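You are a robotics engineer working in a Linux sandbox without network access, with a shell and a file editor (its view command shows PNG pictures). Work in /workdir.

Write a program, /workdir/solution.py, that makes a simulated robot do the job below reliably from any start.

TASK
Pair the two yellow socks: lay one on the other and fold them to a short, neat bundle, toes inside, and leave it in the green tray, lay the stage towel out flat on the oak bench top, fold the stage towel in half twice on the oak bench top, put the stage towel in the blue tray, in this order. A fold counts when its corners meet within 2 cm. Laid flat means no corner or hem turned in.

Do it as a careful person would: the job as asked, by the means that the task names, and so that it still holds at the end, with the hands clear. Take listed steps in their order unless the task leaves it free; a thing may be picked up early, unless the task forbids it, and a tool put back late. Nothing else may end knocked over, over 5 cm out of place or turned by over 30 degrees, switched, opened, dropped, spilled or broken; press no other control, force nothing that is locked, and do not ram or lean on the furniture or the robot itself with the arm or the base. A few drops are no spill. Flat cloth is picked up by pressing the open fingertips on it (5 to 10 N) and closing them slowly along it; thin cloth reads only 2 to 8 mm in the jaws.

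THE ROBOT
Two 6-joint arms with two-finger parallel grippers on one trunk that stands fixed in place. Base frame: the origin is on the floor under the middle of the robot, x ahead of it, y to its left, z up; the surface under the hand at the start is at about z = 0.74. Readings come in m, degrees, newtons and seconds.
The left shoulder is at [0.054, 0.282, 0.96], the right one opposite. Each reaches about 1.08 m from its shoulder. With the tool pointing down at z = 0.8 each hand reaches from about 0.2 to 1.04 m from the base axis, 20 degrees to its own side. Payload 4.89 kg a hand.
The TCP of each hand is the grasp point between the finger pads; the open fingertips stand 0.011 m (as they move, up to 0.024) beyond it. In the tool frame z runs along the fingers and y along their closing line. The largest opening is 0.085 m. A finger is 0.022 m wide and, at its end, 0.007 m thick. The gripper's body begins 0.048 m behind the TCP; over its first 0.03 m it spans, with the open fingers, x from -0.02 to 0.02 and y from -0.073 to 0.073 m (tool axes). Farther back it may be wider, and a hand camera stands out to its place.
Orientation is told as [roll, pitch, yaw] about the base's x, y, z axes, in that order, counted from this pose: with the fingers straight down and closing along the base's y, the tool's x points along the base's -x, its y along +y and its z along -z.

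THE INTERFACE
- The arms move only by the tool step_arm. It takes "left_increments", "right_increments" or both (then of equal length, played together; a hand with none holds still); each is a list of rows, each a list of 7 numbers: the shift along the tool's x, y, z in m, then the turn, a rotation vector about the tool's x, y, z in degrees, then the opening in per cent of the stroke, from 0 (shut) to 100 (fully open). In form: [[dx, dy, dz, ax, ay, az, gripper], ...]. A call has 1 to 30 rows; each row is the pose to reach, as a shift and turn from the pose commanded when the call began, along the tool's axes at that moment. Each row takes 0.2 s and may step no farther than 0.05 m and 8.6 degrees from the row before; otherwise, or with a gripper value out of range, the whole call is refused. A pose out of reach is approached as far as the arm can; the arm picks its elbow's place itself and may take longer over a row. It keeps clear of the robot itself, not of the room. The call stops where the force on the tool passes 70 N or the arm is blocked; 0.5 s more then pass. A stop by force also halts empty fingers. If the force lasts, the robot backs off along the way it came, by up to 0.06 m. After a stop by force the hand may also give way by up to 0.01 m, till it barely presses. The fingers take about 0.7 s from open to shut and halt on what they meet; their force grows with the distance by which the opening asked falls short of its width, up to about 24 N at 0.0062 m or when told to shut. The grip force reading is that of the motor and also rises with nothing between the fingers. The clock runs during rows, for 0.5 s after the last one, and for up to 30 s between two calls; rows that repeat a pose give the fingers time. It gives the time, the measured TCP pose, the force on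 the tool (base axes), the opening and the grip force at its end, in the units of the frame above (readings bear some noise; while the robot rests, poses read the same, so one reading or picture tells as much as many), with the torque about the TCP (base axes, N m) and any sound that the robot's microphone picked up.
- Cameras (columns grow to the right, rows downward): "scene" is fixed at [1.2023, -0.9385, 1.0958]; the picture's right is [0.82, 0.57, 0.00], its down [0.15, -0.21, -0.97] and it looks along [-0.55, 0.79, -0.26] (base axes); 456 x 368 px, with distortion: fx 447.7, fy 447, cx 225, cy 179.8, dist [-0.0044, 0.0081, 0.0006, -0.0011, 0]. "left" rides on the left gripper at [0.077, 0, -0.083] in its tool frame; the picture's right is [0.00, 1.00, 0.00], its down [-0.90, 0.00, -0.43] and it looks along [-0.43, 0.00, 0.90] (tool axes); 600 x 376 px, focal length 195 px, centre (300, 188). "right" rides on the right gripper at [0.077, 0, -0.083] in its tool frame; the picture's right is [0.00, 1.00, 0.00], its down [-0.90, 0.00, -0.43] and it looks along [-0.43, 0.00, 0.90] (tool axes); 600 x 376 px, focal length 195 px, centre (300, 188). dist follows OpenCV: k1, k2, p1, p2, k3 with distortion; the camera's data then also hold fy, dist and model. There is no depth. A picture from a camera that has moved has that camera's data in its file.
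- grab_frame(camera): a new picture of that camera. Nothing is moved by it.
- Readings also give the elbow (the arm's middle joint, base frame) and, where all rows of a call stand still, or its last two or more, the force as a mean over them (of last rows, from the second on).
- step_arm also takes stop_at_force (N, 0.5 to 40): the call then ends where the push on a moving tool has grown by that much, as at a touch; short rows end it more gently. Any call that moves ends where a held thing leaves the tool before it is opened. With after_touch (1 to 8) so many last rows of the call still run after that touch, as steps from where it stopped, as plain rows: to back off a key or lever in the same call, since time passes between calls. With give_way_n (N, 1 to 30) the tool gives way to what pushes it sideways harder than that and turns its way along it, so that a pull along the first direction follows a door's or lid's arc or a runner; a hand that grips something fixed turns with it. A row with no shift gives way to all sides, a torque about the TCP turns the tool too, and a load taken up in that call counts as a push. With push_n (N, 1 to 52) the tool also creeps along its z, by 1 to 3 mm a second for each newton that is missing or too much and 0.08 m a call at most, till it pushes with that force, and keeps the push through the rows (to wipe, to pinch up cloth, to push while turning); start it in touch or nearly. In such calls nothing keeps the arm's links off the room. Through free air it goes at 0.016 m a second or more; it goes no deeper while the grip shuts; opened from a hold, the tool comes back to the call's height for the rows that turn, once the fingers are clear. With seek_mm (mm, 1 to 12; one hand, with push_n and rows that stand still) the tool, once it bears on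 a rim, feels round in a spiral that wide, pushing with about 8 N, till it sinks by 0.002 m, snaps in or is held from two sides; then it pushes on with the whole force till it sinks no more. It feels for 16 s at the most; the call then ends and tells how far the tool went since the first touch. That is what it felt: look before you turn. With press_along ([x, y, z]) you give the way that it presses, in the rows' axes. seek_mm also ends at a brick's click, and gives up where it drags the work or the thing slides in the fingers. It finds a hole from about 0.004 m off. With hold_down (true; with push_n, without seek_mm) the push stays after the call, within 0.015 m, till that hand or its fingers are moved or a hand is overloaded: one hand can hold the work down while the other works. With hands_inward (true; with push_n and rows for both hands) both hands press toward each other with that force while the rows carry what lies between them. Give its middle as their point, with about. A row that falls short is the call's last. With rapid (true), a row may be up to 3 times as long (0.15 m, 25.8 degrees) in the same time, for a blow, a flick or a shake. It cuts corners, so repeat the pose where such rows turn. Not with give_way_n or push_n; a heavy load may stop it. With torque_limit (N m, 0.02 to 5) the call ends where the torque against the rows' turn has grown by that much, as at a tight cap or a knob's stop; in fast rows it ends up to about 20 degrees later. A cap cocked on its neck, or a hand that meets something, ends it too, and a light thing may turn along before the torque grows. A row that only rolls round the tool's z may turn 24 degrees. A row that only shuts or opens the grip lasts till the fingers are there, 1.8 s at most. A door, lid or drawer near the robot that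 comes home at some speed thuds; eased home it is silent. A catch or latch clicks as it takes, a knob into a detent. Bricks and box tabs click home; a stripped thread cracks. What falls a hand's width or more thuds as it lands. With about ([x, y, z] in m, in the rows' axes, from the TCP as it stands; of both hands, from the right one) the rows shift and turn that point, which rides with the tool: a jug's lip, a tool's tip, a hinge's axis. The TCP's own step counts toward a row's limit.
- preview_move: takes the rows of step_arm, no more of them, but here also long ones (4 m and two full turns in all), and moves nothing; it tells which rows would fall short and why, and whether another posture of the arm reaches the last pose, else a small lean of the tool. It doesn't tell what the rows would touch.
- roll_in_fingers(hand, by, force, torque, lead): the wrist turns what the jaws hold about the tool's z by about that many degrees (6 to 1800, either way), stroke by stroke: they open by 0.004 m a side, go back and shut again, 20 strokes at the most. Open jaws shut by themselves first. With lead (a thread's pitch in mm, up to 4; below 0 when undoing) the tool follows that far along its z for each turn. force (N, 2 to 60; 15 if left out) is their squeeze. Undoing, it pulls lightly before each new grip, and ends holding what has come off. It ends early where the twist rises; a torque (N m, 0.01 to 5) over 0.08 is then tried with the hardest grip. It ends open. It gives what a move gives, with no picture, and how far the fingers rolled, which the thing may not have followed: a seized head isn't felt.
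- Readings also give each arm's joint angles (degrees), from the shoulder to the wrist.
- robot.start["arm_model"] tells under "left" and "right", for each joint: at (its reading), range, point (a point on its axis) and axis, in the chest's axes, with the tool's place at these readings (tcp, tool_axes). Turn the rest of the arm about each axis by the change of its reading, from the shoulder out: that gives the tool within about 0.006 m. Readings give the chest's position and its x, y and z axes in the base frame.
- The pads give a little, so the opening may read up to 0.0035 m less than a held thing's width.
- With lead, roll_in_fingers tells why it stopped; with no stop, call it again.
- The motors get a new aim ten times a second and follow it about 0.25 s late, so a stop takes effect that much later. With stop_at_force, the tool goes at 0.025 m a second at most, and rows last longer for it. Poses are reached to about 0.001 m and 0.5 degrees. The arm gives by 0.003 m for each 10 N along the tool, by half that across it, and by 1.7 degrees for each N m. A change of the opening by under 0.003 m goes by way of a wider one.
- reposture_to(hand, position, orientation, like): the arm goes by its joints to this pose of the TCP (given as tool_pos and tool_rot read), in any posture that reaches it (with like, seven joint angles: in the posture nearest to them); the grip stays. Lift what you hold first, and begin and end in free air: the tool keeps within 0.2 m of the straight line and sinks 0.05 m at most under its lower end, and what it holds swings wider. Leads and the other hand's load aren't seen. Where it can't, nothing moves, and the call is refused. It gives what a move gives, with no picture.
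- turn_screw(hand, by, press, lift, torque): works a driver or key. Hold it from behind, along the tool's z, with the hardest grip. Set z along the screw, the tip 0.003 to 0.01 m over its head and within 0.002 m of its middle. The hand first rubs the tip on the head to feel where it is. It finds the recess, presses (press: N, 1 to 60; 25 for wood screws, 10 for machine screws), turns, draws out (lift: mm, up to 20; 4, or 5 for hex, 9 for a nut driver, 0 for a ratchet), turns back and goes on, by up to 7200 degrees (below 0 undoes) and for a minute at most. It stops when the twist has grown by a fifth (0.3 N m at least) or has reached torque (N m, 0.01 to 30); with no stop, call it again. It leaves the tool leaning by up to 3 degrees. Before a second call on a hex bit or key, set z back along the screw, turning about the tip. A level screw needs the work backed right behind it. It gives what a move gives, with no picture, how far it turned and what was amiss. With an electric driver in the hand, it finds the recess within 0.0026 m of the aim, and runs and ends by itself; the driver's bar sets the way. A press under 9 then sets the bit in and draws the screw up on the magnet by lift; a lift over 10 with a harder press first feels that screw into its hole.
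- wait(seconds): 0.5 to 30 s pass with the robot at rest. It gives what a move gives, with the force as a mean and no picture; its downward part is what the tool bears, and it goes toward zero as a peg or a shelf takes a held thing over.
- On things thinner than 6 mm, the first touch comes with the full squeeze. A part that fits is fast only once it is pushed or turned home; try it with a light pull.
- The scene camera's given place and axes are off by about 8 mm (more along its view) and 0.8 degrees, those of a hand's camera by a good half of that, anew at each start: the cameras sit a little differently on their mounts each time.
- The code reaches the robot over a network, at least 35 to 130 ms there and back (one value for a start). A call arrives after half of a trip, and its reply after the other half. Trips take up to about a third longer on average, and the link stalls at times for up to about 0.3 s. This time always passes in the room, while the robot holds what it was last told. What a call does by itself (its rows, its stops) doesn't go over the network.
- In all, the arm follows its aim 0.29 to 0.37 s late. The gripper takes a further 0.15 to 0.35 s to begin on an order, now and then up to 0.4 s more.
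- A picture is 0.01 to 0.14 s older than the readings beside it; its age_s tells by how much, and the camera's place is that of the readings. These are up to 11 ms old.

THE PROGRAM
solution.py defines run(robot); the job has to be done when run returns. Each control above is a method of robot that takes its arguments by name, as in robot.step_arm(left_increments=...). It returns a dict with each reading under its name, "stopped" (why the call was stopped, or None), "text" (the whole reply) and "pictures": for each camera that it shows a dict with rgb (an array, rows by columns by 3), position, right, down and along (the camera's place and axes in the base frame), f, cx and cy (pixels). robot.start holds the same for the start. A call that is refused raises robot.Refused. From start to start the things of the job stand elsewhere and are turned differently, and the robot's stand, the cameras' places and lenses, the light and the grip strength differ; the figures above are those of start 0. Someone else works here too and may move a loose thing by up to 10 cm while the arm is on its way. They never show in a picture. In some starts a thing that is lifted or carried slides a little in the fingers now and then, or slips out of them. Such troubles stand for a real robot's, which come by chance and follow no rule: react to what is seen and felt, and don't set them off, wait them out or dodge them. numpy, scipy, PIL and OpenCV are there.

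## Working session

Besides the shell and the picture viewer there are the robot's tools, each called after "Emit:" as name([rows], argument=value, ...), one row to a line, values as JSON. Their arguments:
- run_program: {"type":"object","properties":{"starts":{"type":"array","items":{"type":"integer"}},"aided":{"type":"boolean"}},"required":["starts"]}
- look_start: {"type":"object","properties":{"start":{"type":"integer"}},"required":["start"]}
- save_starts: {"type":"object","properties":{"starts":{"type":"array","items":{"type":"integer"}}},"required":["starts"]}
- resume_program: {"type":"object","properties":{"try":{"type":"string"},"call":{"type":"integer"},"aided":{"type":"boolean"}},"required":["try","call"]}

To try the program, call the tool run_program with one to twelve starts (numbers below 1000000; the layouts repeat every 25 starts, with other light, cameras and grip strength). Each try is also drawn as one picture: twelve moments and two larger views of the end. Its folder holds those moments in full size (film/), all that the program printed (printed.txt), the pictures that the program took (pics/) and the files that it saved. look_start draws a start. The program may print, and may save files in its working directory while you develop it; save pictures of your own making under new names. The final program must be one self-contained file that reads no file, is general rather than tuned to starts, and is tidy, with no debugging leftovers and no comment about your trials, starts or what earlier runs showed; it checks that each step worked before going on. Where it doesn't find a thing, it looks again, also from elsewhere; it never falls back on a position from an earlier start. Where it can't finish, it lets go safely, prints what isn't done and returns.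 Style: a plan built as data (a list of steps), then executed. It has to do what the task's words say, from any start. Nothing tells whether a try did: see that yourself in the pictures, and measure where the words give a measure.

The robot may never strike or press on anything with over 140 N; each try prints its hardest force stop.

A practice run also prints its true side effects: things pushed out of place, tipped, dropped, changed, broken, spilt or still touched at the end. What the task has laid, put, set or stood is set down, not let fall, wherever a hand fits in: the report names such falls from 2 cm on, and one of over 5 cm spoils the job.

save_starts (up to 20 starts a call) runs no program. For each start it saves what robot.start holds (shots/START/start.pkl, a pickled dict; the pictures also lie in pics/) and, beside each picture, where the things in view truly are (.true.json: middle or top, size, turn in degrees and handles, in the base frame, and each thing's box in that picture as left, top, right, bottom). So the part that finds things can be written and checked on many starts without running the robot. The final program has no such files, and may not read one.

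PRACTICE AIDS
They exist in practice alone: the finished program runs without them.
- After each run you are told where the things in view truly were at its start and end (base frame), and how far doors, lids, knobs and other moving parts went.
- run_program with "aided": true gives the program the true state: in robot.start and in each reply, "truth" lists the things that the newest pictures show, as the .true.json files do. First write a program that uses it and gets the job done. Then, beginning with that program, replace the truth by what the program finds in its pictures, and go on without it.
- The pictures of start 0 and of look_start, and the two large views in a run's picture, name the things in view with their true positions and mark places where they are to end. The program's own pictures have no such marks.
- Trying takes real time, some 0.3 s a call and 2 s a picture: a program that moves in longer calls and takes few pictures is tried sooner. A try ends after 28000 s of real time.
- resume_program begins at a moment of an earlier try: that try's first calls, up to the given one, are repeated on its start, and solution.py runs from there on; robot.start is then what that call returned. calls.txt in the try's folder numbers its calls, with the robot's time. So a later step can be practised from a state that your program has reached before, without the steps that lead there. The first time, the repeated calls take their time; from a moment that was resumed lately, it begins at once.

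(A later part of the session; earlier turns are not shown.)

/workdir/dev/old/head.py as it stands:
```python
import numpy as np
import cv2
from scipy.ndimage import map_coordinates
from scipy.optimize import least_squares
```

```bash
cd /workdir/dev; cat job.py
```

```text
# ---------------------------------------------------------------- the boxes

GOOD, ROUGH, BAD = "good", "rough", "bad"
BOXES = {"blue": ("right", "blue", 0.035, 0.045), "green": ("right", "green", 0.035, 0.022),
         "basket": ("left", "grey", 0.07, 0.1)}


def box_in(place, name, picture):
    hand, colour, height, least = BOXES[name]
    return find_box(picture, place.cameras[hand], colour, height, least)


def find_boxes(place):
    """Finds the trays and the basket, and learns the cameras' colours and mounts on the way."""
    sources = {}
    for x, aside, z in ((0.8, 0.37, 1.22), (0.72, 0.47, 1.25), (0.8, 0.25, 1.15)):
        place.arms.move({hand: Pose((x, aside * LEFTWARD[hand]), z) for hand in HANDS}, {"rows": 1})
        for hand in {BOXES[name][0] for name in BOXES if name not in sources}:
            picture = place.picture(hand)
            place.cameras[hand].learn_colours(picture)
            sources |= {name: picture for name in BOXES
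                        if BOXES[name][0] == hand and name not in sources and box_in(place, name, picture)}
        if len(sources) == len(BOXES):
            break
    else:
        raise Setback("a tray or the basket is not in sight")
    place.boxes = {name: box_in(place, name, picture) for name, picture in sources.items()}
    place.middle = free_middle(place, ("blue", "green"))
    for hand in HANDS:
        for x in (0.76, 0.68, 0.84):
            place.go_over(hand, (x, place.middle), 0.25, gap=FULL_GAP)
            if place.cameras[hand].learn_mount(place.picture(hand)):
                break
    place.boxes = {name: box_in(place, name, picture) or place.boxes[name] for name, picture in sources.items()}
    log({n: (b.centre, b.half * 2, heading(b.axes[0])) for n, b in place.boxes.items()}, [c.shift for c in place.cameras.values()])  # dev


def free_middle(place, trays):
    """The middle of the free strip between these trays and the basket."""
    return (max(place.boxes[name].point(a, 1)[1] for name in trays for a in (-1, 1))
            + min(place.boxes["basket"].point(a, -1)[1] for a in (-1, 1))) / 2


def boxes_known(place):
    return GOOD if len(place.boxes) == len(BOXES) else BAD


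def tray_again(place, name):
    """Looks whether a tray still stands where it did; what the hand holds may hide it."""
    known = place.boxes[name]
    for height in (None, 0.55):
        if height:
            pose = place.arms.pose["right"]
            place.arms.move({"right": pose.but(xy=(min(pose.xy[0], 0.78), pose.xy[1]), z=BENCH + height - 0.1)}, {"rows": 1})
        box = box_in(place, name, place.picture("right"))
        log("tray again", box and (box.centre - known.centre, box.half - known.half))  # dev
        if box and np.abs(box.half - known.half).max() < 0.009:
            if dist(box.centre, known.centre) > 0.015:
                place.boxes[name] = box
            break
    return place.boxes[name]


def stow(place, grip, length, name, sense, thickness):
    """Lifts a pinched packet, draws it in over a tray's side wall (sense 1 is leftward) and lays it down."""
    arms, tray, start = place.arms, place.boxes[name], grip.shut
    hang, high = length - grip.bite.inset, BENCH + length + 0.03
    turn = wrap(heading(tray.axes[1] * sense) - heading(grip.out))
    pose = Pose(tray.point(0, 1, 0.12), high, start.side + turn)
    lifts = ((0.27, BENCH + 0.02 + 0.5 * hang), (0.5, BENCH + 0.02 + 0.87 * hang), (0.7, high))
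    arms.move(*[{"right": start.but(xy=start.xy - grip.out * hang * back, z=z), "pace": 0.03} for back, z in lifts],
              {"right": pose}, {"rows": 1})
    tray = tray_again(place, name)
    inward = tray.axes[1] * sense
    wall, end = tray.point(0, -sense), tray.centre + inward * (length / 2 - 0.003 - grip.bite.inset)
    path = ((wall - inward * 0.03, BENCH + 0.025 + hang), (wall + inward * 0.28 * hang, tray.top + 0.55 * hang),
            (end - inward * 0.22 * hang, tray.top + 0.015), (end, BENCH + 0.005 + thickness))
    arms.move({"right": pose.but(xy=wall - inward * 0.05)},
              *[{"right": pose.but(xy=xy, z=z), "pace": 0.025} for xy, z in path])
    place.unpinch({"right": inward}, grip.bite.inset + 0.017)
    place.expect(tray.centre, 0.28, BENCH + thickness)


def lies_in(tray, outline):
    return tray.outside(outline).max() < 0.004


# ---------------------------------------------------------------- the socks

SOCK_AREA = cv2.contourArea(np.float32(Sock.SHAPE))
SOCK_HOLDS, HOLLOW = ((0.016, 0.041), (0.288, 0.175)), 116
TOE, TOE_RADIUS, TOE_BED = np.array([0.303, 0.148]), 0.035, np.array([0.088, 0.005])


def see_flat_socks(place, count):
    top, cloth = place.find("socks", 0.003)
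    socks = sorted(find_socks(top, count), key=lambda sock: sock.outline()[:, 0].mean())
    log("socks", [(s.origin, s.turn, s.mirror, s.misfit) for s in socks], top.area(cloth) / SOCK_AREA)  # dev
    if len(socks) < count:
        raise Setback("the socks do not lie flat")
    return top, cloth, socks


def toe_fold(place, sock):
    """The best grip on the toe, and the pose in which it lays the toe on the leg; None if there is no room."""
    crease, normal = sock.point((TOE + TOE_BED) / 2), unit(sock.point(TOE) - sock.point(TOE_BED))
    options = []
    for hand, angle in product(HANDS, (45, 25, 65)):
        out = sock.way(angle)
        turn = 2 * wrap(heading(normal) - heading(out))
        grip = place.best((Grip(hand, sock.point(TOE) + out * TOE_RADIUS, out, Bite(0.04, 0.055, roll), flip)
                           for roll, flip in product((8, 4), (1, -1))), 180 - turn / 2)
        if grip:
            xy = grip.shut.xy - 2 * normal * ((grip.shut.xy - crease) @ normal)
            goal = in_reach(hand, Pose(xy, BENCH + 0.016, grip.open.side + turn))
            if overreach(hand, goal) < 0.002 and abs(goal.side - arm_heading(hand, xy) - 180) < 165:
                cost = np.linalg.norm(grip.open.lean) + 0.4 * np.linalg.norm(goal.lean) + 0.4 * abs(angle - 45)
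                options.append((cost, grip, goal.but(lean=(0, 0)), way(heading(out) + turn + 180)))
    return min(options, key=lambda option: option[0])[1:] if options else None


def stack_socks(place):
    """Takes the nearer sock by cuff and toe, lets it hang, and lays it on the farther one."""
    arms = place.arms
    for tries_left in (2, 1, 0):
        place.expect((0.81, place.middle), 0.54)
        top, cloth, (upper, lower) = see_flat_socks(place, 2)
        if toe_fold(place, lower) or not tries_left:
            break
        spot = lower.point((0.045, 0.0))
        place.nudge(spot, unit(spot - lower.point((0.175, 0.045))) * 0.03, BENCH + 0.003)
    holds = dict(zip(HANDS, sorted(SOCK_HOLDS, key=lambda own: -upper.point(own)[1])))
    grips = [place.best((Grip(hand, upper.point(own) + shift * unit(upper.point((0.15, 0.1)) - upper.point(own)),
                              upper.way(HOLLOW), Bite(0.02, 0.035, 6 - 100 * shift), flip)
                         for flip, shift in product((1, -1), (0.0, 0.012))), 180 + 90 * LEFTWARD[hand])
             for hand, own in holds.items()]
    if None in grips:
        raise Setback("no room to take the sock")
    place.hover(*grips, z=0.88)
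    place.confirm(grips[1], "socks", top, cloth)
    place.pinch(grips, BENCH + 0.002, 0.0011)
    holds = {grip.hand: (grip.edge - upper.origin) @ upper.axes.T for grip in grips}

    def over(sock, back, height):
        out = sock.way(HOLLOW)
        return {hand: Pose(sock.point(own) - out * (0.03 + back), BENCH + height, facing(arms.pose[hand], out))
                for hand, own in holds.items()}

    arms.move(over(upper, 0.02, 0.06), over(upper, 0.07, 0.13), over(upper, 0.1, 0.18), over(lower, 0.15, 0.18), {"rows": 2})
    arms.move(*[over(lower, 0.15 * (1 - np.cos(t)), 0.009 + 0.125 * np.sin(t)) for t in np.radians(range(90, -1, -18))],
              pace=0.025)
    place.release({hand: lower.way(HOLLOW) for hand in HANDS}, 0.016, 0.028, 0.004)
    place.expect((0.81, place.middle), 0.48)


def socks_stacked(place):
    top, cloth = place.find("socks", 0.003)
    spread = top.area(cloth) / SOCK_AREA
    log("stacked", spread)  # dev
    return GOOD if 0.85 < spread < 1.4 else BAD


def turn_over(place, hand, goal, out, opening):
    """Carries the held end over in an arc, like a page, and leaves it there."""
    start = place.arms.pose[hand]
    arc = [(start.toward(goal, (1 - np.cos(t)) / 2), np.sin(t)) for t in np.radians([25, 50, 75, 100, 125, 150, 180])]
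    place.arms.move(*[{hand: pose.but(z=pose.z + 0.3 * dist(start.xy, goal.xy) * lift)} for pose, lift in arc], pace=0.03)
    place.release({hand: out}, opening, 0.04, 0.004)


def fold_toes(place):
    """Folds both feet back along the legs."""
    top, cloth = place.find("socks", 0.003)
    pair = next(iter(find_socks(top, 1)), None)
    fold = pair and toe_fold(place, pair)
    if not fold:
        raise Setback("no way to take the toes")
    grip, goal, out = fold
    place.pair = pair
    place.hover(grip)
    place.confirm(grip, "socks", top, cloth)
    place.pinch([grip], BENCH + 0.002, 0.003 if place.wary else 0.0011)
    place.expect(pair.point((0.14, 0.03)), 0.32, BENCH + 0.01)
    turn_over(place, grip.hand, goal, out, 0.02)


def see_pair(place):
    """The outline of the folded pair in the leg's own axes, which are brought to where the cuffs now are."""
    top, cloth = place.find("socks", 0.003)
    pair, outline = place.pair, top.outline(parts_of(cloth)[0])
    own = (outline - pair.origin) @ pair.axes.T
    cuff = own[own[:, 0] < own[:, 0].min() + 0.03]
    shift = np.array([cuff[:, 0].min(), (cuff[:, 1].min() + cuff[:, 1].max()) / 2])
    pair.origin = pair.point(shift)
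    log("pair", shift, (own - shift).min(0), (own - shift).max(0), top.area(cloth))  # dev
    return top, cloth, own - shift


def toes_folded(place):
    length, width = np.ptp(see_pair(place)[2], axis=0)
    return GOOD if length < 0.28 and width < 0.17 else BAD


def far_end(own, across):
    band = own[np.abs(own[:, 1] - across) < 0.006]
    return band[band[:, 0].argmax()]


def fold_heels(place):
    """Folds the heel end over the toes, first drawing the pair within reach of the hand that serves the tray."""
    top, cloth, own = see_pair(place)
    pair, end = place.pair, far_end(own, 0.015)
    draw = next((d for d in np.arange(0, 0.12, 0.02) if dist(pair.point((0.09 + d, 0)), ARM_BASE["right"]) < 0.96), 0.12)
    hand = min(HANDS, key=lambda h: max(dist(pair.point((u + draw, 0)), ARM_BASE[h]) for u in (0.0, end[0])))
    grip = place.best((Grip(hand, pair.point(end), pair.way(20), Bite(0.04, 0.06, roll), flip)
                       for roll, flip in product((12, 6), (1, -1))), 180)
    if not grip:
        raise Setback("no way to take the heels")
    place.hover(grip)
    place.confirm(grip, "socks", top, cloth)
    place.pinch([grip], BENCH + 0.004, 0.0055 if place.wary else 0.0011)
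    held = place.arms.pose[hand]
    if draw:
        place.arms.move({hand: held.but(xy=held.xy + pair.way(0) * (draw + 0.005))}, pace=0.02)
    place.expect(pair.point((0.08 + draw, 0)), 0.28, BENCH + 0.015)
    turn_over(place, hand, Pose(pair.point((0.04 + draw, 0)), BENCH + 0.028, facing(held, pair.way(175))), pair.way(175), 0.028)


def socks_bundled(place):
    length, width = np.ptp(see_pair(place)[2], axis=0)
    return GOOD if length < 0.16 and width < 0.15 else BAD


def stow_bundle(place):
    """Takes the bundle by its closed end and lays it in the green tray."""
    top, cloth, own = see_pair(place)
    pair = place.pair
    end = far_end(own, np.mean(own[own[:, 0] > own[:, 0].max() - 0.03, 1]))
    grip = place.best((Grip("right", pair.point(end), pair.way(0), Bite(0.045, 0.065, roll), flip)
                       for roll, flip in product((12, 6), (1, -1))), 180)
    if not grip:
        raise Setback("no way to take the bundle")
    place.hover(grip)
    place.confirm(grip, "socks", top, cloth)
    place.pinch([grip], BENCH + 0.004, 0.005, 9.0)
    stow(place, grip, end[0], "green", np.sign(grip.out[1]), 0.026)


def bundle_stowed(place):
    top, cloth = place.find("socks", 0.003)
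    outline = top.outline(cloth)
    log("bundle", 2 * Box(outline, 0).half, place.boxes["green"].outside(outline).max())  # dev
    return GOOD if lies_in(place.boxes["green"], outline) else BAD


# ---------------------------------------------------------------- the towel

HEM_BITE = Bite(0.028, 0.04, 6)
FRONT, HALF_LENGTH, BESIDE = 0.555, TOWEL_LENGTH / 2, 0.022


def see_sheet(place):
    sheet = Sheet(*place.find("towel", 0.012))
    log("sheet", sheet.corners, "sides", sheet.sides, "size", sheet.size, "blunt", sheet.bluntness, "area", sheet.area)  # dev
    return sheet


def open_corners(top, cloth):
    corners = find_corners(top, cloth, towel_in(top, "oak")[1])
    log("corners", [(c.xy, c.score, c.mirror, heading(c.long)) for c in corners])  # dev
    return corners


def short_edge(corners):
    """The two open corners at the ends of a short edge: that for the left hand and that for the right."""
    pairs = [(a, b) for a, b in product(corners, corners) if a.mirror < b.mirror and 0.2 < dist(a.xy, b.xy) < 0.32
             and min(a.short @ unit(b.xy - a.xy), b.short @ unit(a.xy - b.xy)) > 0.7 and -30 < heading(a.xy - b.xy) < 140]
    if not pairs:
        raise Setback("no two corners of the towel lie open")
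    return max(pairs, key=lambda pair: pair[0].score + pair[1].score)


def corner_grip(place, hand, corner, skews):
    """A grip on the long edge beside a corner that clears the boxes, or None."""
    bites, nods = (HEM_BITE, Bite(0.028, 0.037, 3)), (0, 12, 24) if hand == "left" else (0, 8)
    for skew in skews:
        grip = place.best((Grip(hand, corner.xy + corner.long * 0.014, way(heading(-corner.short) + skew), bite, LEFTWARD[hand],
                                -corner.long * nod) for bite, nod in product(bites, nods)), 90)
        if grip:
            log("grip", hand, grip.room(place.boxes.values()), grip.open.lean, grip.bite, skew)  # dev
            return grip
    return None


def shift_towel(place, heart, corners, floor):
    """Takes the towel by its middle and slides it to where the hands have room at those corners."""
    ends, basket = np.array([corner.xy for corner in corners]), place.boxes["basket"]
    if place.towel_out:
        shift = (0.8, place.middle) - ends.mean(axis=0)
    else:
        own, free = (ends - basket.centre) @ basket.axes.T, basket.half - (0.088, 0.07)
        shift = (np.maximum(-free - own.min(axis=0), 0) - np.maximum(own.max(axis=0) - free, 0)) @ basket.axes
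    inward = unit(sum(corner.long for corner in corners))
    shift = unit(shift + 0.002 * inward) * np.clip(np.linalg.norm(shift), 0.025, 0.08)
    pose = Pose(heart + inward * 0.01, floor, 180 + wrap(heading(inward) - 90, 180), gap=0.075)
    log("shift", heart, shift)  # dev
    place.slide("left", pose, shift)


def take_corners(place):
    """Pinches the towel by both ends of a short edge, first sliding it away from walls that leave no room."""
    arms = place.arms
    kind, floor = ("towel", BENCH + 0.002) if place.towel_out else ("heap", BENCH + 0.007)
    for skews in ((0,), (0, -15, 15), (0, -15, 15), (0, -15, 15, -28)):
        if kind == "heap":
            place.expect(place.boxes["basket"].centre - (0.01, 0.05), 0.42, floor)
        top, cloth = place.find(kind, 0.012)
        corners = short_edge(open_corners(top, cloth))
        grips = [corner_grip(place, hand, corner, skews) for hand, corner in zip(HANDS, corners)]
        if all(grips) and arms.reaches(*[{grip.hand: grip.open.but(z=z) for grip in grips} for z in (0.86, 0.8, 0.75)]):
            break
        shift_towel(place, top.grid[cloth].mean(axis=0), corners, floor)
    else:
        raise Setback("no room to take the towel")
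    arms.move(*place.rise(), {"left": grips[0].open.but(z=0.87), "right": arms.pose["right"].but(side=grips[1].open.side)})
    place.hover(*grips, z=0.87)
    place.confirm(grips[1], kind, top, cloth)
    place.pinch(grips, floor, 0.0011)


def spread_towel(place):
    """Lets the towel hang from a short edge before the bench, and draws it up over the front edge."""
    arms, width = place.arms, TOWEL_WIDTH - 2 * HEM_BITE.inset + 0.004
    take_corners(place)
    middle, turn = (arms.pose["left"].xy + arms.pose["right"].xy) / 2, heading(arms.pose["left"].xy - arms.pose["right"].xy)
    lane = free_middle(place, ("blue", "green"))

    def both(x, y, height, angle=90.0):
        return {h: Pose((x, y) + LEFTWARD[h] * way(angle) * width / 2, BENCH + height, 90 + angle) for h in HANDS}

    arms.move({h: arms.pose[h].but(z=0.84) for h in HANDS}, both(*middle - (0.1, 0.03), 0.31, turn + (90 - turn) / 3),
              both(0.6, (2 * middle[1] + lane) / 3 - 0.02, 0.46, 90 - (90 - turn) / 4.5), both(0.5, lane, 0.46), {"rows": 2})
    place.towel_out = True
    place.expect((0.79, lane), 0.44, lengthwise=True)
    end = {h: pose.but(lean=in_reach(h, pose.but(xy=pose.xy + (0, 0.035 * LEFTWARD[h]), gap=0.02), way(0), 45).lean)
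           for h, pose in both(FRONT + TOWEL_LENGTH + 0.004, lane, 0.004).items()}
    arms.move(both(0.5, lane, 0.1), both(0.75, lane, 0.064), {h: p.but(xy=p.xy - (0.03, 0), z=p.z + 0.015) for h, p in end.items()},
              {**end, "pace": 0.02}, pace=0.035)
    place.release({hand: way(90 * LEFTWARD[hand]) for hand in HANDS}, 0.018, 0.035)


def towel_flat(place):
    sheet = see_sheet(place)
    excess = sheet.excess(TOWEL_LENGTH, TOWEL_WIDTH)
    return GOOD if np.abs(excess).max() < 0.018 and sheet.area > 0.95 * TOWEL_LENGTH * TOWEL_WIDTH else BAD


def corner_near(place, hand, guess, outward, z):
    """The towel's corner as this hand's camera sees it from close by."""
    top = place.view(hand, guess, 0.1, z)
    parts = parts_of(place.cloth_in(top, "towel"))
    if not parts:
        raise Setback("a corner of the towel is not in sight")
    outline = top.outline(parts[0])
    corner = sharpened(outline, outline[(outline @ outward).argmax()])
    log("corner", hand, corner, "off", corner - guess)  # dev
    return np.array(corner, float)


def take_edge(place, corners, out, bite, leans, sides, layers):
    """Pinches an edge of the towel with both hands, each beside its corner."""
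    def grips_at(corners):
        across = unit(corners["right"] - corners["left"])
        grips = [place.best((Grip(h, corners[h] + across * LEFTWARD[h] * BESIDE, out, bite, flip, leans[h]) for flip in (1, -1)), sides[h])
                 for h in HANDS]
        if None in grips:
            raise Setback("no room to take the towel's edge")
        return grips

    grips = grips_at(corners)
    place.arms.move(*place.rise(), {g.hand: g.open.but(xy=g.open.xy + (0, 0.13 * LEFTWARD[g.hand]), z=0.9) for g in grips},
                    {g.hand: g.open.but(z=0.85) for g in grips}, {"rows": 1})
    middle = (corners["left"] + corners["right"]) / 2
    seen = {h: corner_near(place, h, corners[h], out + unit(corners[h] - middle), BENCH + 0.004 * layers) for h in HANDS}
    if max(dist(seen[h], corners[h]) for h in HANDS) < 0.025:
        grips = grips_at(seen)
    elif place.wary:
        raise Setback("the towel has been moved")
    place.pinch(grips, BENCH + 0.001 + 0.001 * layers, 0.0011)
    return grips


def peel(place, grips):
    """Lifts a pinched edge a little, and lays it back if one of its layers has stayed behind."""
    arms = place.arms
    low = {grip.hand: arms.pose[grip.hand] for grip in grips}
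    arms.move({grip.hand: low[grip.hand].but(xy=low[grip.hand].xy - grip.out * 0.035, z=BENCH + 0.065) for grip in grips},
              {"rows": 1}, pace=0.02)
    for grip in grips:
        top = place.view(grip.hand, grip.edge, 0.05, BENCH + 0.004)
        vacated = top.seen & (np.linalg.norm(top.grid - grip.edge + grip.out * 0.008, axis=-1) < 0.012)
        log("peel", grip.hand, place.cloth_in(top, "towel")[vacated].sum(), vacated.sum())  # dev
        if place.cloth_in(top, "towel")[vacated].sum() > 0.4 * vacated.sum():
            arms.move({hand: pose.but(z=pose.z + 0.004) for hand, pose in low.items()}, pace=0.02)
            place.unpinch({grip.hand: grip.out for grip in grips}, 0.06)
            raise Setback("a layer has stayed behind")


def opposite_corners(place, guesses, ahead, layers):
    across = unit(guesses["right"] - guesses["left"])
    return {h: corner_near(place, h, guesses[h], ahead - across * LEFTWARD[h], BENCH + 0.004 * layers) for h in HANDS}


def lay_edge(place, corners, ahead, tabs, layers, aside=0.0):
    """Lays the held edge on the opposite corners; tabs tell how far the cloth reaches beyond each hand."""
    arms, start = place.arms, dict(place.arms.pose)
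    width, across = dist(*(start[hand].xy for hand in HANDS)), unit(corners["right"] - corners["left"])
    ahead = left_of(across) * np.sign(left_of(across) @ ahead)
    middle = (corners["left"] + corners["right"]) / 2 - across * aside
    goal = {h: pose.but(xy=middle - across * LEFTWARD[h] * width / 2 - ahead * tabs[h], z=BENCH + 0.005 + 0.009 * layers,
                        side=facing(pose, ahead)) for h, pose in start.items()}
    arms.move(*[{h: start[h].toward(goal[h], np.sin(t)).but(z=goal[h].z + (start[h].z - goal[h].z) * np.cos(t) ** 1.3) for h in HANDS}
                for t in np.radians([15, 35, 55, 70, 82, 89.9])], pace=0.025)
    peek(place, "held")  # dev
    place.unpinch({hand: ahead for hand in HANDS}, max(tabs.values()) + 0.03)
    peek(place, "released")  # dev
    after = opposite_corners(place, corners, ahead, 2 * layers - 0.5)  # dev
    log("RESULT", layers, {h: [tabs[h], (after[h] - corners[h]) @ ahead, (after[h] - corners[h]) @ -across] for h in HANDS})  # dev
    arms.move({h: p.but(xy=p.xy + (0, 0.12 * LEFTWARD[h]), z=0.9) for h, p in arms.pose.items()})
    return middle


def halve_towel(place):
    """Takes the near edge, draws the towel to the front of the bench, and lays that edge on the far one."""
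    arms, sheet = place.arms, see_sheet(place)
    corners = {"left": sheet.corners[3], "right": sheet.corners[0]}
    sides = {hand: 180 - 90 * LEFTWARD[hand] for hand in HANDS}
    take_edge(place, corners, -sheet.axes[0], Bite(0.024, 0.038, 6), dict.fromkeys(HANDS, np.zeros(2)), sides, 1)
    width, lane = dist(*(arms.pose[hand].xy for hand in HANDS)) - 0.002, free_middle(place, ("blue",)) - 0.005

    def both(x, height):
        return {h: Pose((x, lane + LEFTWARD[h] * width / 2), BENCH + height, sides[h]) for h in HANDS}

    arms.move(both(0.52, 0.05), both(0.43, 0.06), {"rows": 1}, both(0.49, 0.12), both(0.575, 0.19), {"rows": 1}, pace=0.025)
    corners = opposite_corners(place, {h: np.array([0.835, lane + LEFTWARD[h] * TOWEL_WIDTH / 2]) for h in HANDS}, way(0), 1)
    tabs = {hand: float(np.clip(0.415 + TOWEL_LENGTH - corner[0], 0.005, 0.06)) for hand, corner in corners.items()}
    place.expect(lay_edge(place, corners, way(0), tabs, 1, 0.004) - (HALF_LENGTH / 2, 0), 0.34, BENCH + 0.007)


def towel_halved(place):
    excess = see_sheet(place).excess(HALF_LENGTH, TOWEL_WIDTH)
    return GOOD if excess.max() < 0.03 else BAD


def quarter_towel(place):
    """Lays the right edge of the halved towel on its left one, the left hand at the near corner."""
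    arms, sheet = place.arms, see_sheet(place)
    ahead, leftward = sheet.axes
    corners = {"left": sheet.corners[0], "right": sheet.corners[1]}
    leans = {"left": ahead * 28, "right": np.zeros(2)}
    grips = take_edge(place, corners, -leftward, Bite(0.03, 0.045, 12), leans, dict.fromkeys(HANDS, 180), 2)
    start = {hand: arms.pose[hand].but(lean=leans[hand]) for hand in HANDS}
    peel(place, grips)
    arms.move(*[{h: pose.but(xy=pose.xy + leftward * along, z=BENCH + height) for h, pose in start.items()}
                for along, height in ((0.07, 0.1), (0.115, 0.115))], {"rows": 1}, pace=0.02)
    corners = opposite_corners(place, {"left": sheet.corners[3], "right": sheet.corners[2]}, leftward, 2)
    middle = lay_edge(place, corners, leftward, dict.fromkeys(HANDS, 0.034), 2)
    place.expect(middle - leftward * TOWEL_WIDTH / 4, 0.33, BENCH + 0.012)


def towel_quartered(place):
    excess = see_sheet(place).excess(HALF_LENGTH, TOWEL_WIDTH / 2)
    return GOOD if excess.max() < 0.035 else BAD


def stow_towel(place):
    """Takes the packet by its four hems, which keeps the corners together, and lays it in the blue tray."""
    top, cloth = place.find("towel", 0.012)
    sheet = Sheet(top, cloth)
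    edge = sheet.far_edge(top.grid[cloth].mean(axis=0))
    grip = place.best((Grip("right", edge, sheet.axes[0], Bite(0.04, 0.055, roll), flip)
                       for roll, flip in product((18, 13), (1, -1))), 270)
    if not grip:
        raise Setback("no way to take the folded towel")
    place.hover(grip)
    place.confirm(grip, "towel", top, cloth)
    place.pinch([grip], BENCH + 0.002, 0.003)
    peel(place, [grip])
    stow(place, grip, HALF_LENGTH, "blue", -1, 0.019)


def towel_stowed(place):
    sheet = see_sheet(place)
    return GOOD if lies_in(place.boxes["blue"], sheet.outline) else BAD


# ---------------------------------------------------------------- the plan

Step = namedtuple("Step", "name action check")

PLAN = [
    Step("find the trays and the basket", find_boxes, boxes_known),
    Step("lay one sock on the other", stack_socks, socks_stacked),
    Step("fold the toes in", fold_toes, toes_folded),
    Step("fold the socks to a bundle", fold_heels, socks_bundled),
    Step("put the bundle in the green tray", stow_bundle, bundle_stowed),
    Step("lay the towel out flat", spread_towel, towel_flat),
    Step("fold the towel in half", halve_towel, towel_halved),
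    Step("fold the towel in half again", quarter_towel, towel_quartered),
    Step("put the towel in the blue tray", stow_towel, towel_stowed),
]


def attempt(place, step):
    try:
        step.action(place)
        return step.check(place)
    except (Setback, place.robot.Refused) as trouble:
        print(f"{step.name}: {trouble}")
        log("TROUBLE", trouble)  # dev
        place.let_go()
        return None


def run(robot):
    place = Workplace(robot)
    for index, step in enumerate(PLAN):
        tag(step.action.__name__)  # dev
        for tries in range(3):
            place.wary = tries == 0
            verdict = attempt(place, step)
            log("VERDICT", step.name, verdict)  # dev
            if verdict:
                break
        if verdict != GOOD:
            print("Not done:", "; ".join(step.name for step in PLAN[index:]))
            break
    place.stand_back()
```

```bash
cd /workdir/dev; cat head.py motion.py devkit.py
```

```text
"""Pairs two socks into a bundle, lays a towel out flat, folds it twice, and puts both in their trays."""

from collections import namedtuple
from copy import copy
from itertools import product

import cv2
import numpy as np
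from scipy.ndimage import map_coordinates
from scipy.optimize import least_squares
from scipy.spatial.transform import Rotation

HANDS = ("left", "right")
ARM_BASE = {"left": np.array([0.06, 0.42]), "right": np.array([0.06, -0.42])}
FULL_GAP = 0.085
BENCH = 0.74
BENCH_X = (0.5, 1.3)
LEFTWARD = {"left": 1, "right": -1}


class Setback(Exception):
    """A move or a grasp did not go as planned."""


# ---------------------------------------------------------------- geometry

def unit(v):
    return np.asarray(v, float) / max(np.linalg.norm(v), 1e-9)


def way(degrees):
    return np.array([np.cos(np.radians(degrees)), np.sin(np.radians(degrees))])


def heading(v):
    return float(np.degrees(np.arctan2(v[1], v[0])))


def wrap(degrees, period=360.0):
    return (degrees + period / 2) % period - period / 2


def left_of(v):
    return np.array([-v[1], v[0]])


def dist(a, b):
    return float(np.linalg.norm(np.asarray(a) - np.asarray(b)))


class Pose:
    """A hand's pose, told by its fingertips.

    xy is the middle between the tips and z their lowest point. side is the heading of the camera's side of the
    hand, lean a level vector that points where the tips lean (its length in degrees), and gap the opening.
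    """

    def __init__(self, xy, z, side=180.0, lean=(0.0, 0.0), gap=0.0):
        self.xy, self.z, self.side = np.array(xy, float), float(z), float(side)
        self.lean, self.gap = np.array(lean, float), float(gap)

    def but(self, **changes):
        return Pose(**{**vars(self), **changes})

    def toward(self, other, t):
        return Pose(**{k: v + (vars(other)[k] - v) * t for k, v in vars(self).items()})

    def axes(self):
        upright = np.column_stack([[*way(self.side), 0], [*way(self.side - 90), 0], [0, 0, -1]])
        return Rotation.from_rotvec([self.lean[1], -self.lean[0], 0], degrees=True).as_matrix() @ upright

    def tcp(self):
        axes = self.axes()
        length = np.sqrt(0.0572 ** 2 - (self.gap / 2 - 0.005) ** 2) * 0.93 - 0.0292
        corner = 0.011 * abs(axes[2, 0]) + (self.gap / 2 + 0.006) * abs(axes[2, 1])
        return np.array([*self.xy, self.z + corner]) - axes[:, 2] * length

    @staticmethod
    def of(hand, tcp, axes, gap):
        lean = unit(axes[:2, 2]) * np.degrees(np.arccos(np.clip(-axes[2, 2], -1, 1)))
        upright = Rotation.from_rotvec([-lean[1], lean[0], 0], degrees=True).as_matrix() @ axes
        pose = Pose((0, 0), 0, wrist_side(hand, tcp[:2], heading(upright[:, 0])), lean, gap)
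        shift = tcp - pose.tcp()
        return pose.but(xy=shift[:2], z=shift[2])


def arm_heading(hand, xy):
    """Heading of the upright plane in which the arm lies when its wrist is over xy."""
    span = np.asarray(xy) - ARM_BASE[hand]
    return heading(span) + (1 if hand == "left" else -1) * np.degrees(np.arcsin(0.134 / np.linalg.norm(span)))


def wrist_side(hand, xy, side):
    """The same heading, counted within the wrist's range of turn."""
    plane = arm_heading(hand, xy)
    return plane + (side - plane) % 360


def overreach(hand, pose):
    """How far the wrist lies beyond the comfortable length of upper arm and forearm."""
    along = pose.axes()[:, 2]
    wrist = pose.tcp() - 0.242 * along
    plane = way(arm_heading(hand, wrist[:2]))
    link = unit(np.cross(along, [*left_of(plane), 0]))
    joint = wrist - 0.1 * link
    return np.hypot((joint[:2] - ARM_BASE[hand]) @ plane, joint[2] - 0.96) - 0.806


def in_reach(hand, pose, direction=None, most=48.0):
    """The pose, leaning just as much more as the arm needs to get there, up to most degrees in all."""
    if overreach(hand, pose) <= 0:
        return pose
    direction = unit(pose.xy - ARM_BASE[hand]) if direction is None else direction
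    already = pose.lean @ direction
    low, high = 0.0, max(0.0, np.sqrt(max(0.0, most ** 2 - pose.lean @ pose.lean + already ** 2)) - already)
    for _ in range(12):
        middle = (low + high) / 2
        if overreach(hand, pose.but(lean=pose.lean + direction * middle)) > 0:
            low = middle
        else:
            high = middle
    return pose.but(lean=pose.lean + direction * high)


# ---------------------------------------------------------------- arms

class Arms:
    """Moves the hands through poses in the base frame and keeps the latest readings."""

    def __init__(self, robot):
        self.robot, self.reading = robot, robot.start
        self.pose, self.doubt = {}, {}
        for hand in HANDS:
            self.pose[hand] = self.measured(hand, min(FULL_GAP, self.gap(hand)))
            self.doubt[hand] = 0

    def gap(self, hand):
        return self.reading[hand + "_finger_gap"]

    def holds(self, hand):
        return self.pose[hand].gap == 0 and self.gap(hand) > 0.0011

    def force(self, hand):
        return np.array(self.reading.get(hand + "_mean force", self.reading[hand + "_wrist_force"]))

    def measured(self, hand, gap):
        turn = Rotation.from_euler("xyz", self.reading[hand + "_tool_rot"], degrees=True).as_matrix()
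        return Pose.of(hand, np.array(self.reading[hand + "_tool_pos"]), turn @ np.diag([-1.0, 1, -1]), gap)

    def rows(self, legs, pace):
        """Cuts legs ({hand: pose}, with an optional pace or count of rows) into rows that step_arm accepts."""
        now = {hand: self.pose[hand] for hand in HANDS if any(hand in leg for leg in legs)}
        rows = []
        for leg in legs:
            goal = {hand: leg.get(hand, now[hand]) for hand in now}
            count = max([leg.get("rows", 1)] + [
                int(np.ceil(dist([*now[h].xy, now[h].z], [*goal[h].xy, goal[h].z]) / leg.get("pace", pace) - 1e-6))
                for h in now])
            for _ in range(6):
                cut = [{h: in_reach(h, now[h].toward(goal[h], i / count)) for h in now} for i in range(count + 1)]
                excess = max(max(dist(a[h].tcp(), b[h].tcp()) / 0.048,
                                 np.degrees(Rotation.from_matrix(a[h].axes().T @ b[h].axes()).magnitude()) / 8.3)
                             for a, b in zip(cut, cut[1:]) for h in now)
                if excess <= 1:
                    break
                count = int(np.ceil(count * min(excess, 8 if count < 10 else 1.5)))
            else:
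                raise Setback("no smooth way to the pose")
            rows += cut[1:]
            now = goal
        return rows

    def increments(self, rows):
        arguments = {}
        for hand in rows[0]:
            origin, axes = self.pose[hand].tcp(), self.pose[hand].axes()
            arguments[hand + "_increments"] = [
                [*map(float, axes.T @ (row[hand].tcp() - origin)),
                 *map(float, Rotation.from_matrix(axes.T @ row[hand].axes()).as_rotvec(degrees=True)),
                 float(np.clip(row[hand].gap / FULL_GAP * 100, 0, 100))] for row in rows]
        return arguments

    def move(self, *legs, pace=0.045, **options):
        """Goes through the legs; a pace is the fingertips' travel in one row."""
        rows = self.rows(legs, pace)
        while rows:
            count = min(30, self.under_half_turn(rows))
            part, rows = rows[:count], rows[count:]
            self.reading = self.robot.step_arm(**self.increments(part), **options)
            stopped = self.reading["stopped"] or ("out of reach" in self.reading["text"] and "out of reach")
            note(self, part, options)  # dev
            for hand, pose in part[-1].items():
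                self.track(hand, pose, stopped, "push_n" in options)
            if stopped and "stop_at_force" in options:
                return
            if stopped:
                raise Setback(stopped)

    def reaches(self, *legs):
        """Whether the arms get through these poses, clear of each other."""
        rows = [{hand: in_reach(hand, pose) for hand, pose in leg.items()} for leg in legs]
        return "short" not in self.robot.preview_move(**self.increments(rows))["text"]

    def under_half_turn(self, rows):
        for i, row in enumerate(rows):
            if any(abs(pose.side - self.pose[hand].side) > 165 for hand, pose in row.items()):
                return max(i, 1)
        return len(rows)

    def track(self, hand, asked, stopped, pushed):
        """Keeps the commanded pose, from which step_arm counts, also where the robot has changed it."""
        seen = self.measured(hand, asked.gap)
        seen.side = asked.side + wrap(seen.side - asked.side)
        if stopped:
            seen.side = wrist_side(hand, seen.xy, seen.side)
            self.pose[hand], self.doubt[hand] = seen, 3
        elif pushed:
            self.pose[hand], self.doubt[hand] = asked.but(z=seen.z - 0.0003 * self.force(hand)[2]), 2
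        elif self.doubt[hand] and np.linalg.norm(self.force(hand)) < 2.5:
            self.pose[hand] = asked.toward(seen, 0.6)
            self.doubt[hand] -= 1
        else:
            self.pose[hand] = asked


# ---- development only
import os, pickle, time
_log = open("log.txt", "w")
def _f(v):
    if isinstance(v, np.ndarray): return np.round(v.astype(float), 3).tolist()
    if isinstance(v, (float, np.floating)): return round(float(v), 3)
    if isinstance(v, dict): return {k: _f(x) for k, x in v.items()}
    if isinstance(v, (list, tuple)): return [_f(x) for x in v]
    return v
def log(*a): print(*map(_f, a), file=_log, flush=True)
def start_no(): return int(os.getcwd().split("start")[-1].split("_")[0])
WATCH = 3000
_t = [time.time()]
def note(self, part, options):
    r = self.reading; now = time.time()
    f = lambda v, n=1: np.round(v, n).tolist()
    log(f"[{r['t']:.1f} +{now-_t[0]:.0f}] n{len(part)}", options or '', r["stopped"] or '', *[
        f"{h[0]}: {f([*p.xy, p.z], 3)} s{p.side:.0f} l{f(p.lean, 0)} e{f((np.array(r[h+'_tool_pos']) - p.tcp()) * 1000)} F{f(self.force(h))} gap {self.gap(h)*1000:.1f}" for h, p in part[-1].items()])
    _t[0] = now
    extra = [l for l in r["text"].split("\n") if not l.startswith(("t:", "left_", "right_", "chest", "left joints", "right joints", "stopped in"))]
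    if extra: log("   NOTE", extra)
_n = [0]
_tag = [""]
def things(t, name): return [x for x in t or [] if x["name"] == name]
def truth_line(t, say=""):
    for q in things(t, "stage towel" if "towel" in _tag[0] else "yellow sock"):
        C = np.array(q["corners"]); m = C[:, :2].mean(0); C = C[np.argsort([(heading(c[:2] - m) + 180) % 360 for c in C])]
        log("   TRUE", say, q["centre"], C, "top", q["top_z"], "sides", np.linalg.norm((np.roll(C, -1, 0) - C)[:, :2], axis=1))
def peek(place, say): truth_line(place.arms.reading.get("truth"), say)
def snap(place, cam, tag="", **more):
    r = place.robot.grab_frame(camera=cam)
    p = r["pictures"][cam]; _n[0] += 1
    pickle.dump(dict(p, truth=r.get("truth"), **more), open(f"v{_n[0]:03d}_{cam}_{tag}.pkl", "wb"))
    log("look", _n[0], cam, tag); truth_line(r.get("truth"))
    return p
def _picture(self, hand):
    p = snap(self, hand, _tag[0], shift=self.cameras[hand].shift, oak=self.cameras[hand].oak, gap=self.arms.gap(hand), focus=self.focus)
    return {**p, "gap": self.arms.gap(hand)}
Workplace.picture = _picture
def tag(t): _tag[0] = t; log("==", t)
_run = run
def run(robot):
    import signal
    def _out(*a): raise KeyboardInterrupt("watchdog")
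    signal.signal(signal.SIGALRM, _out); signal.alarm(WATCH)
    globals().get("main", _run)(robot)
```

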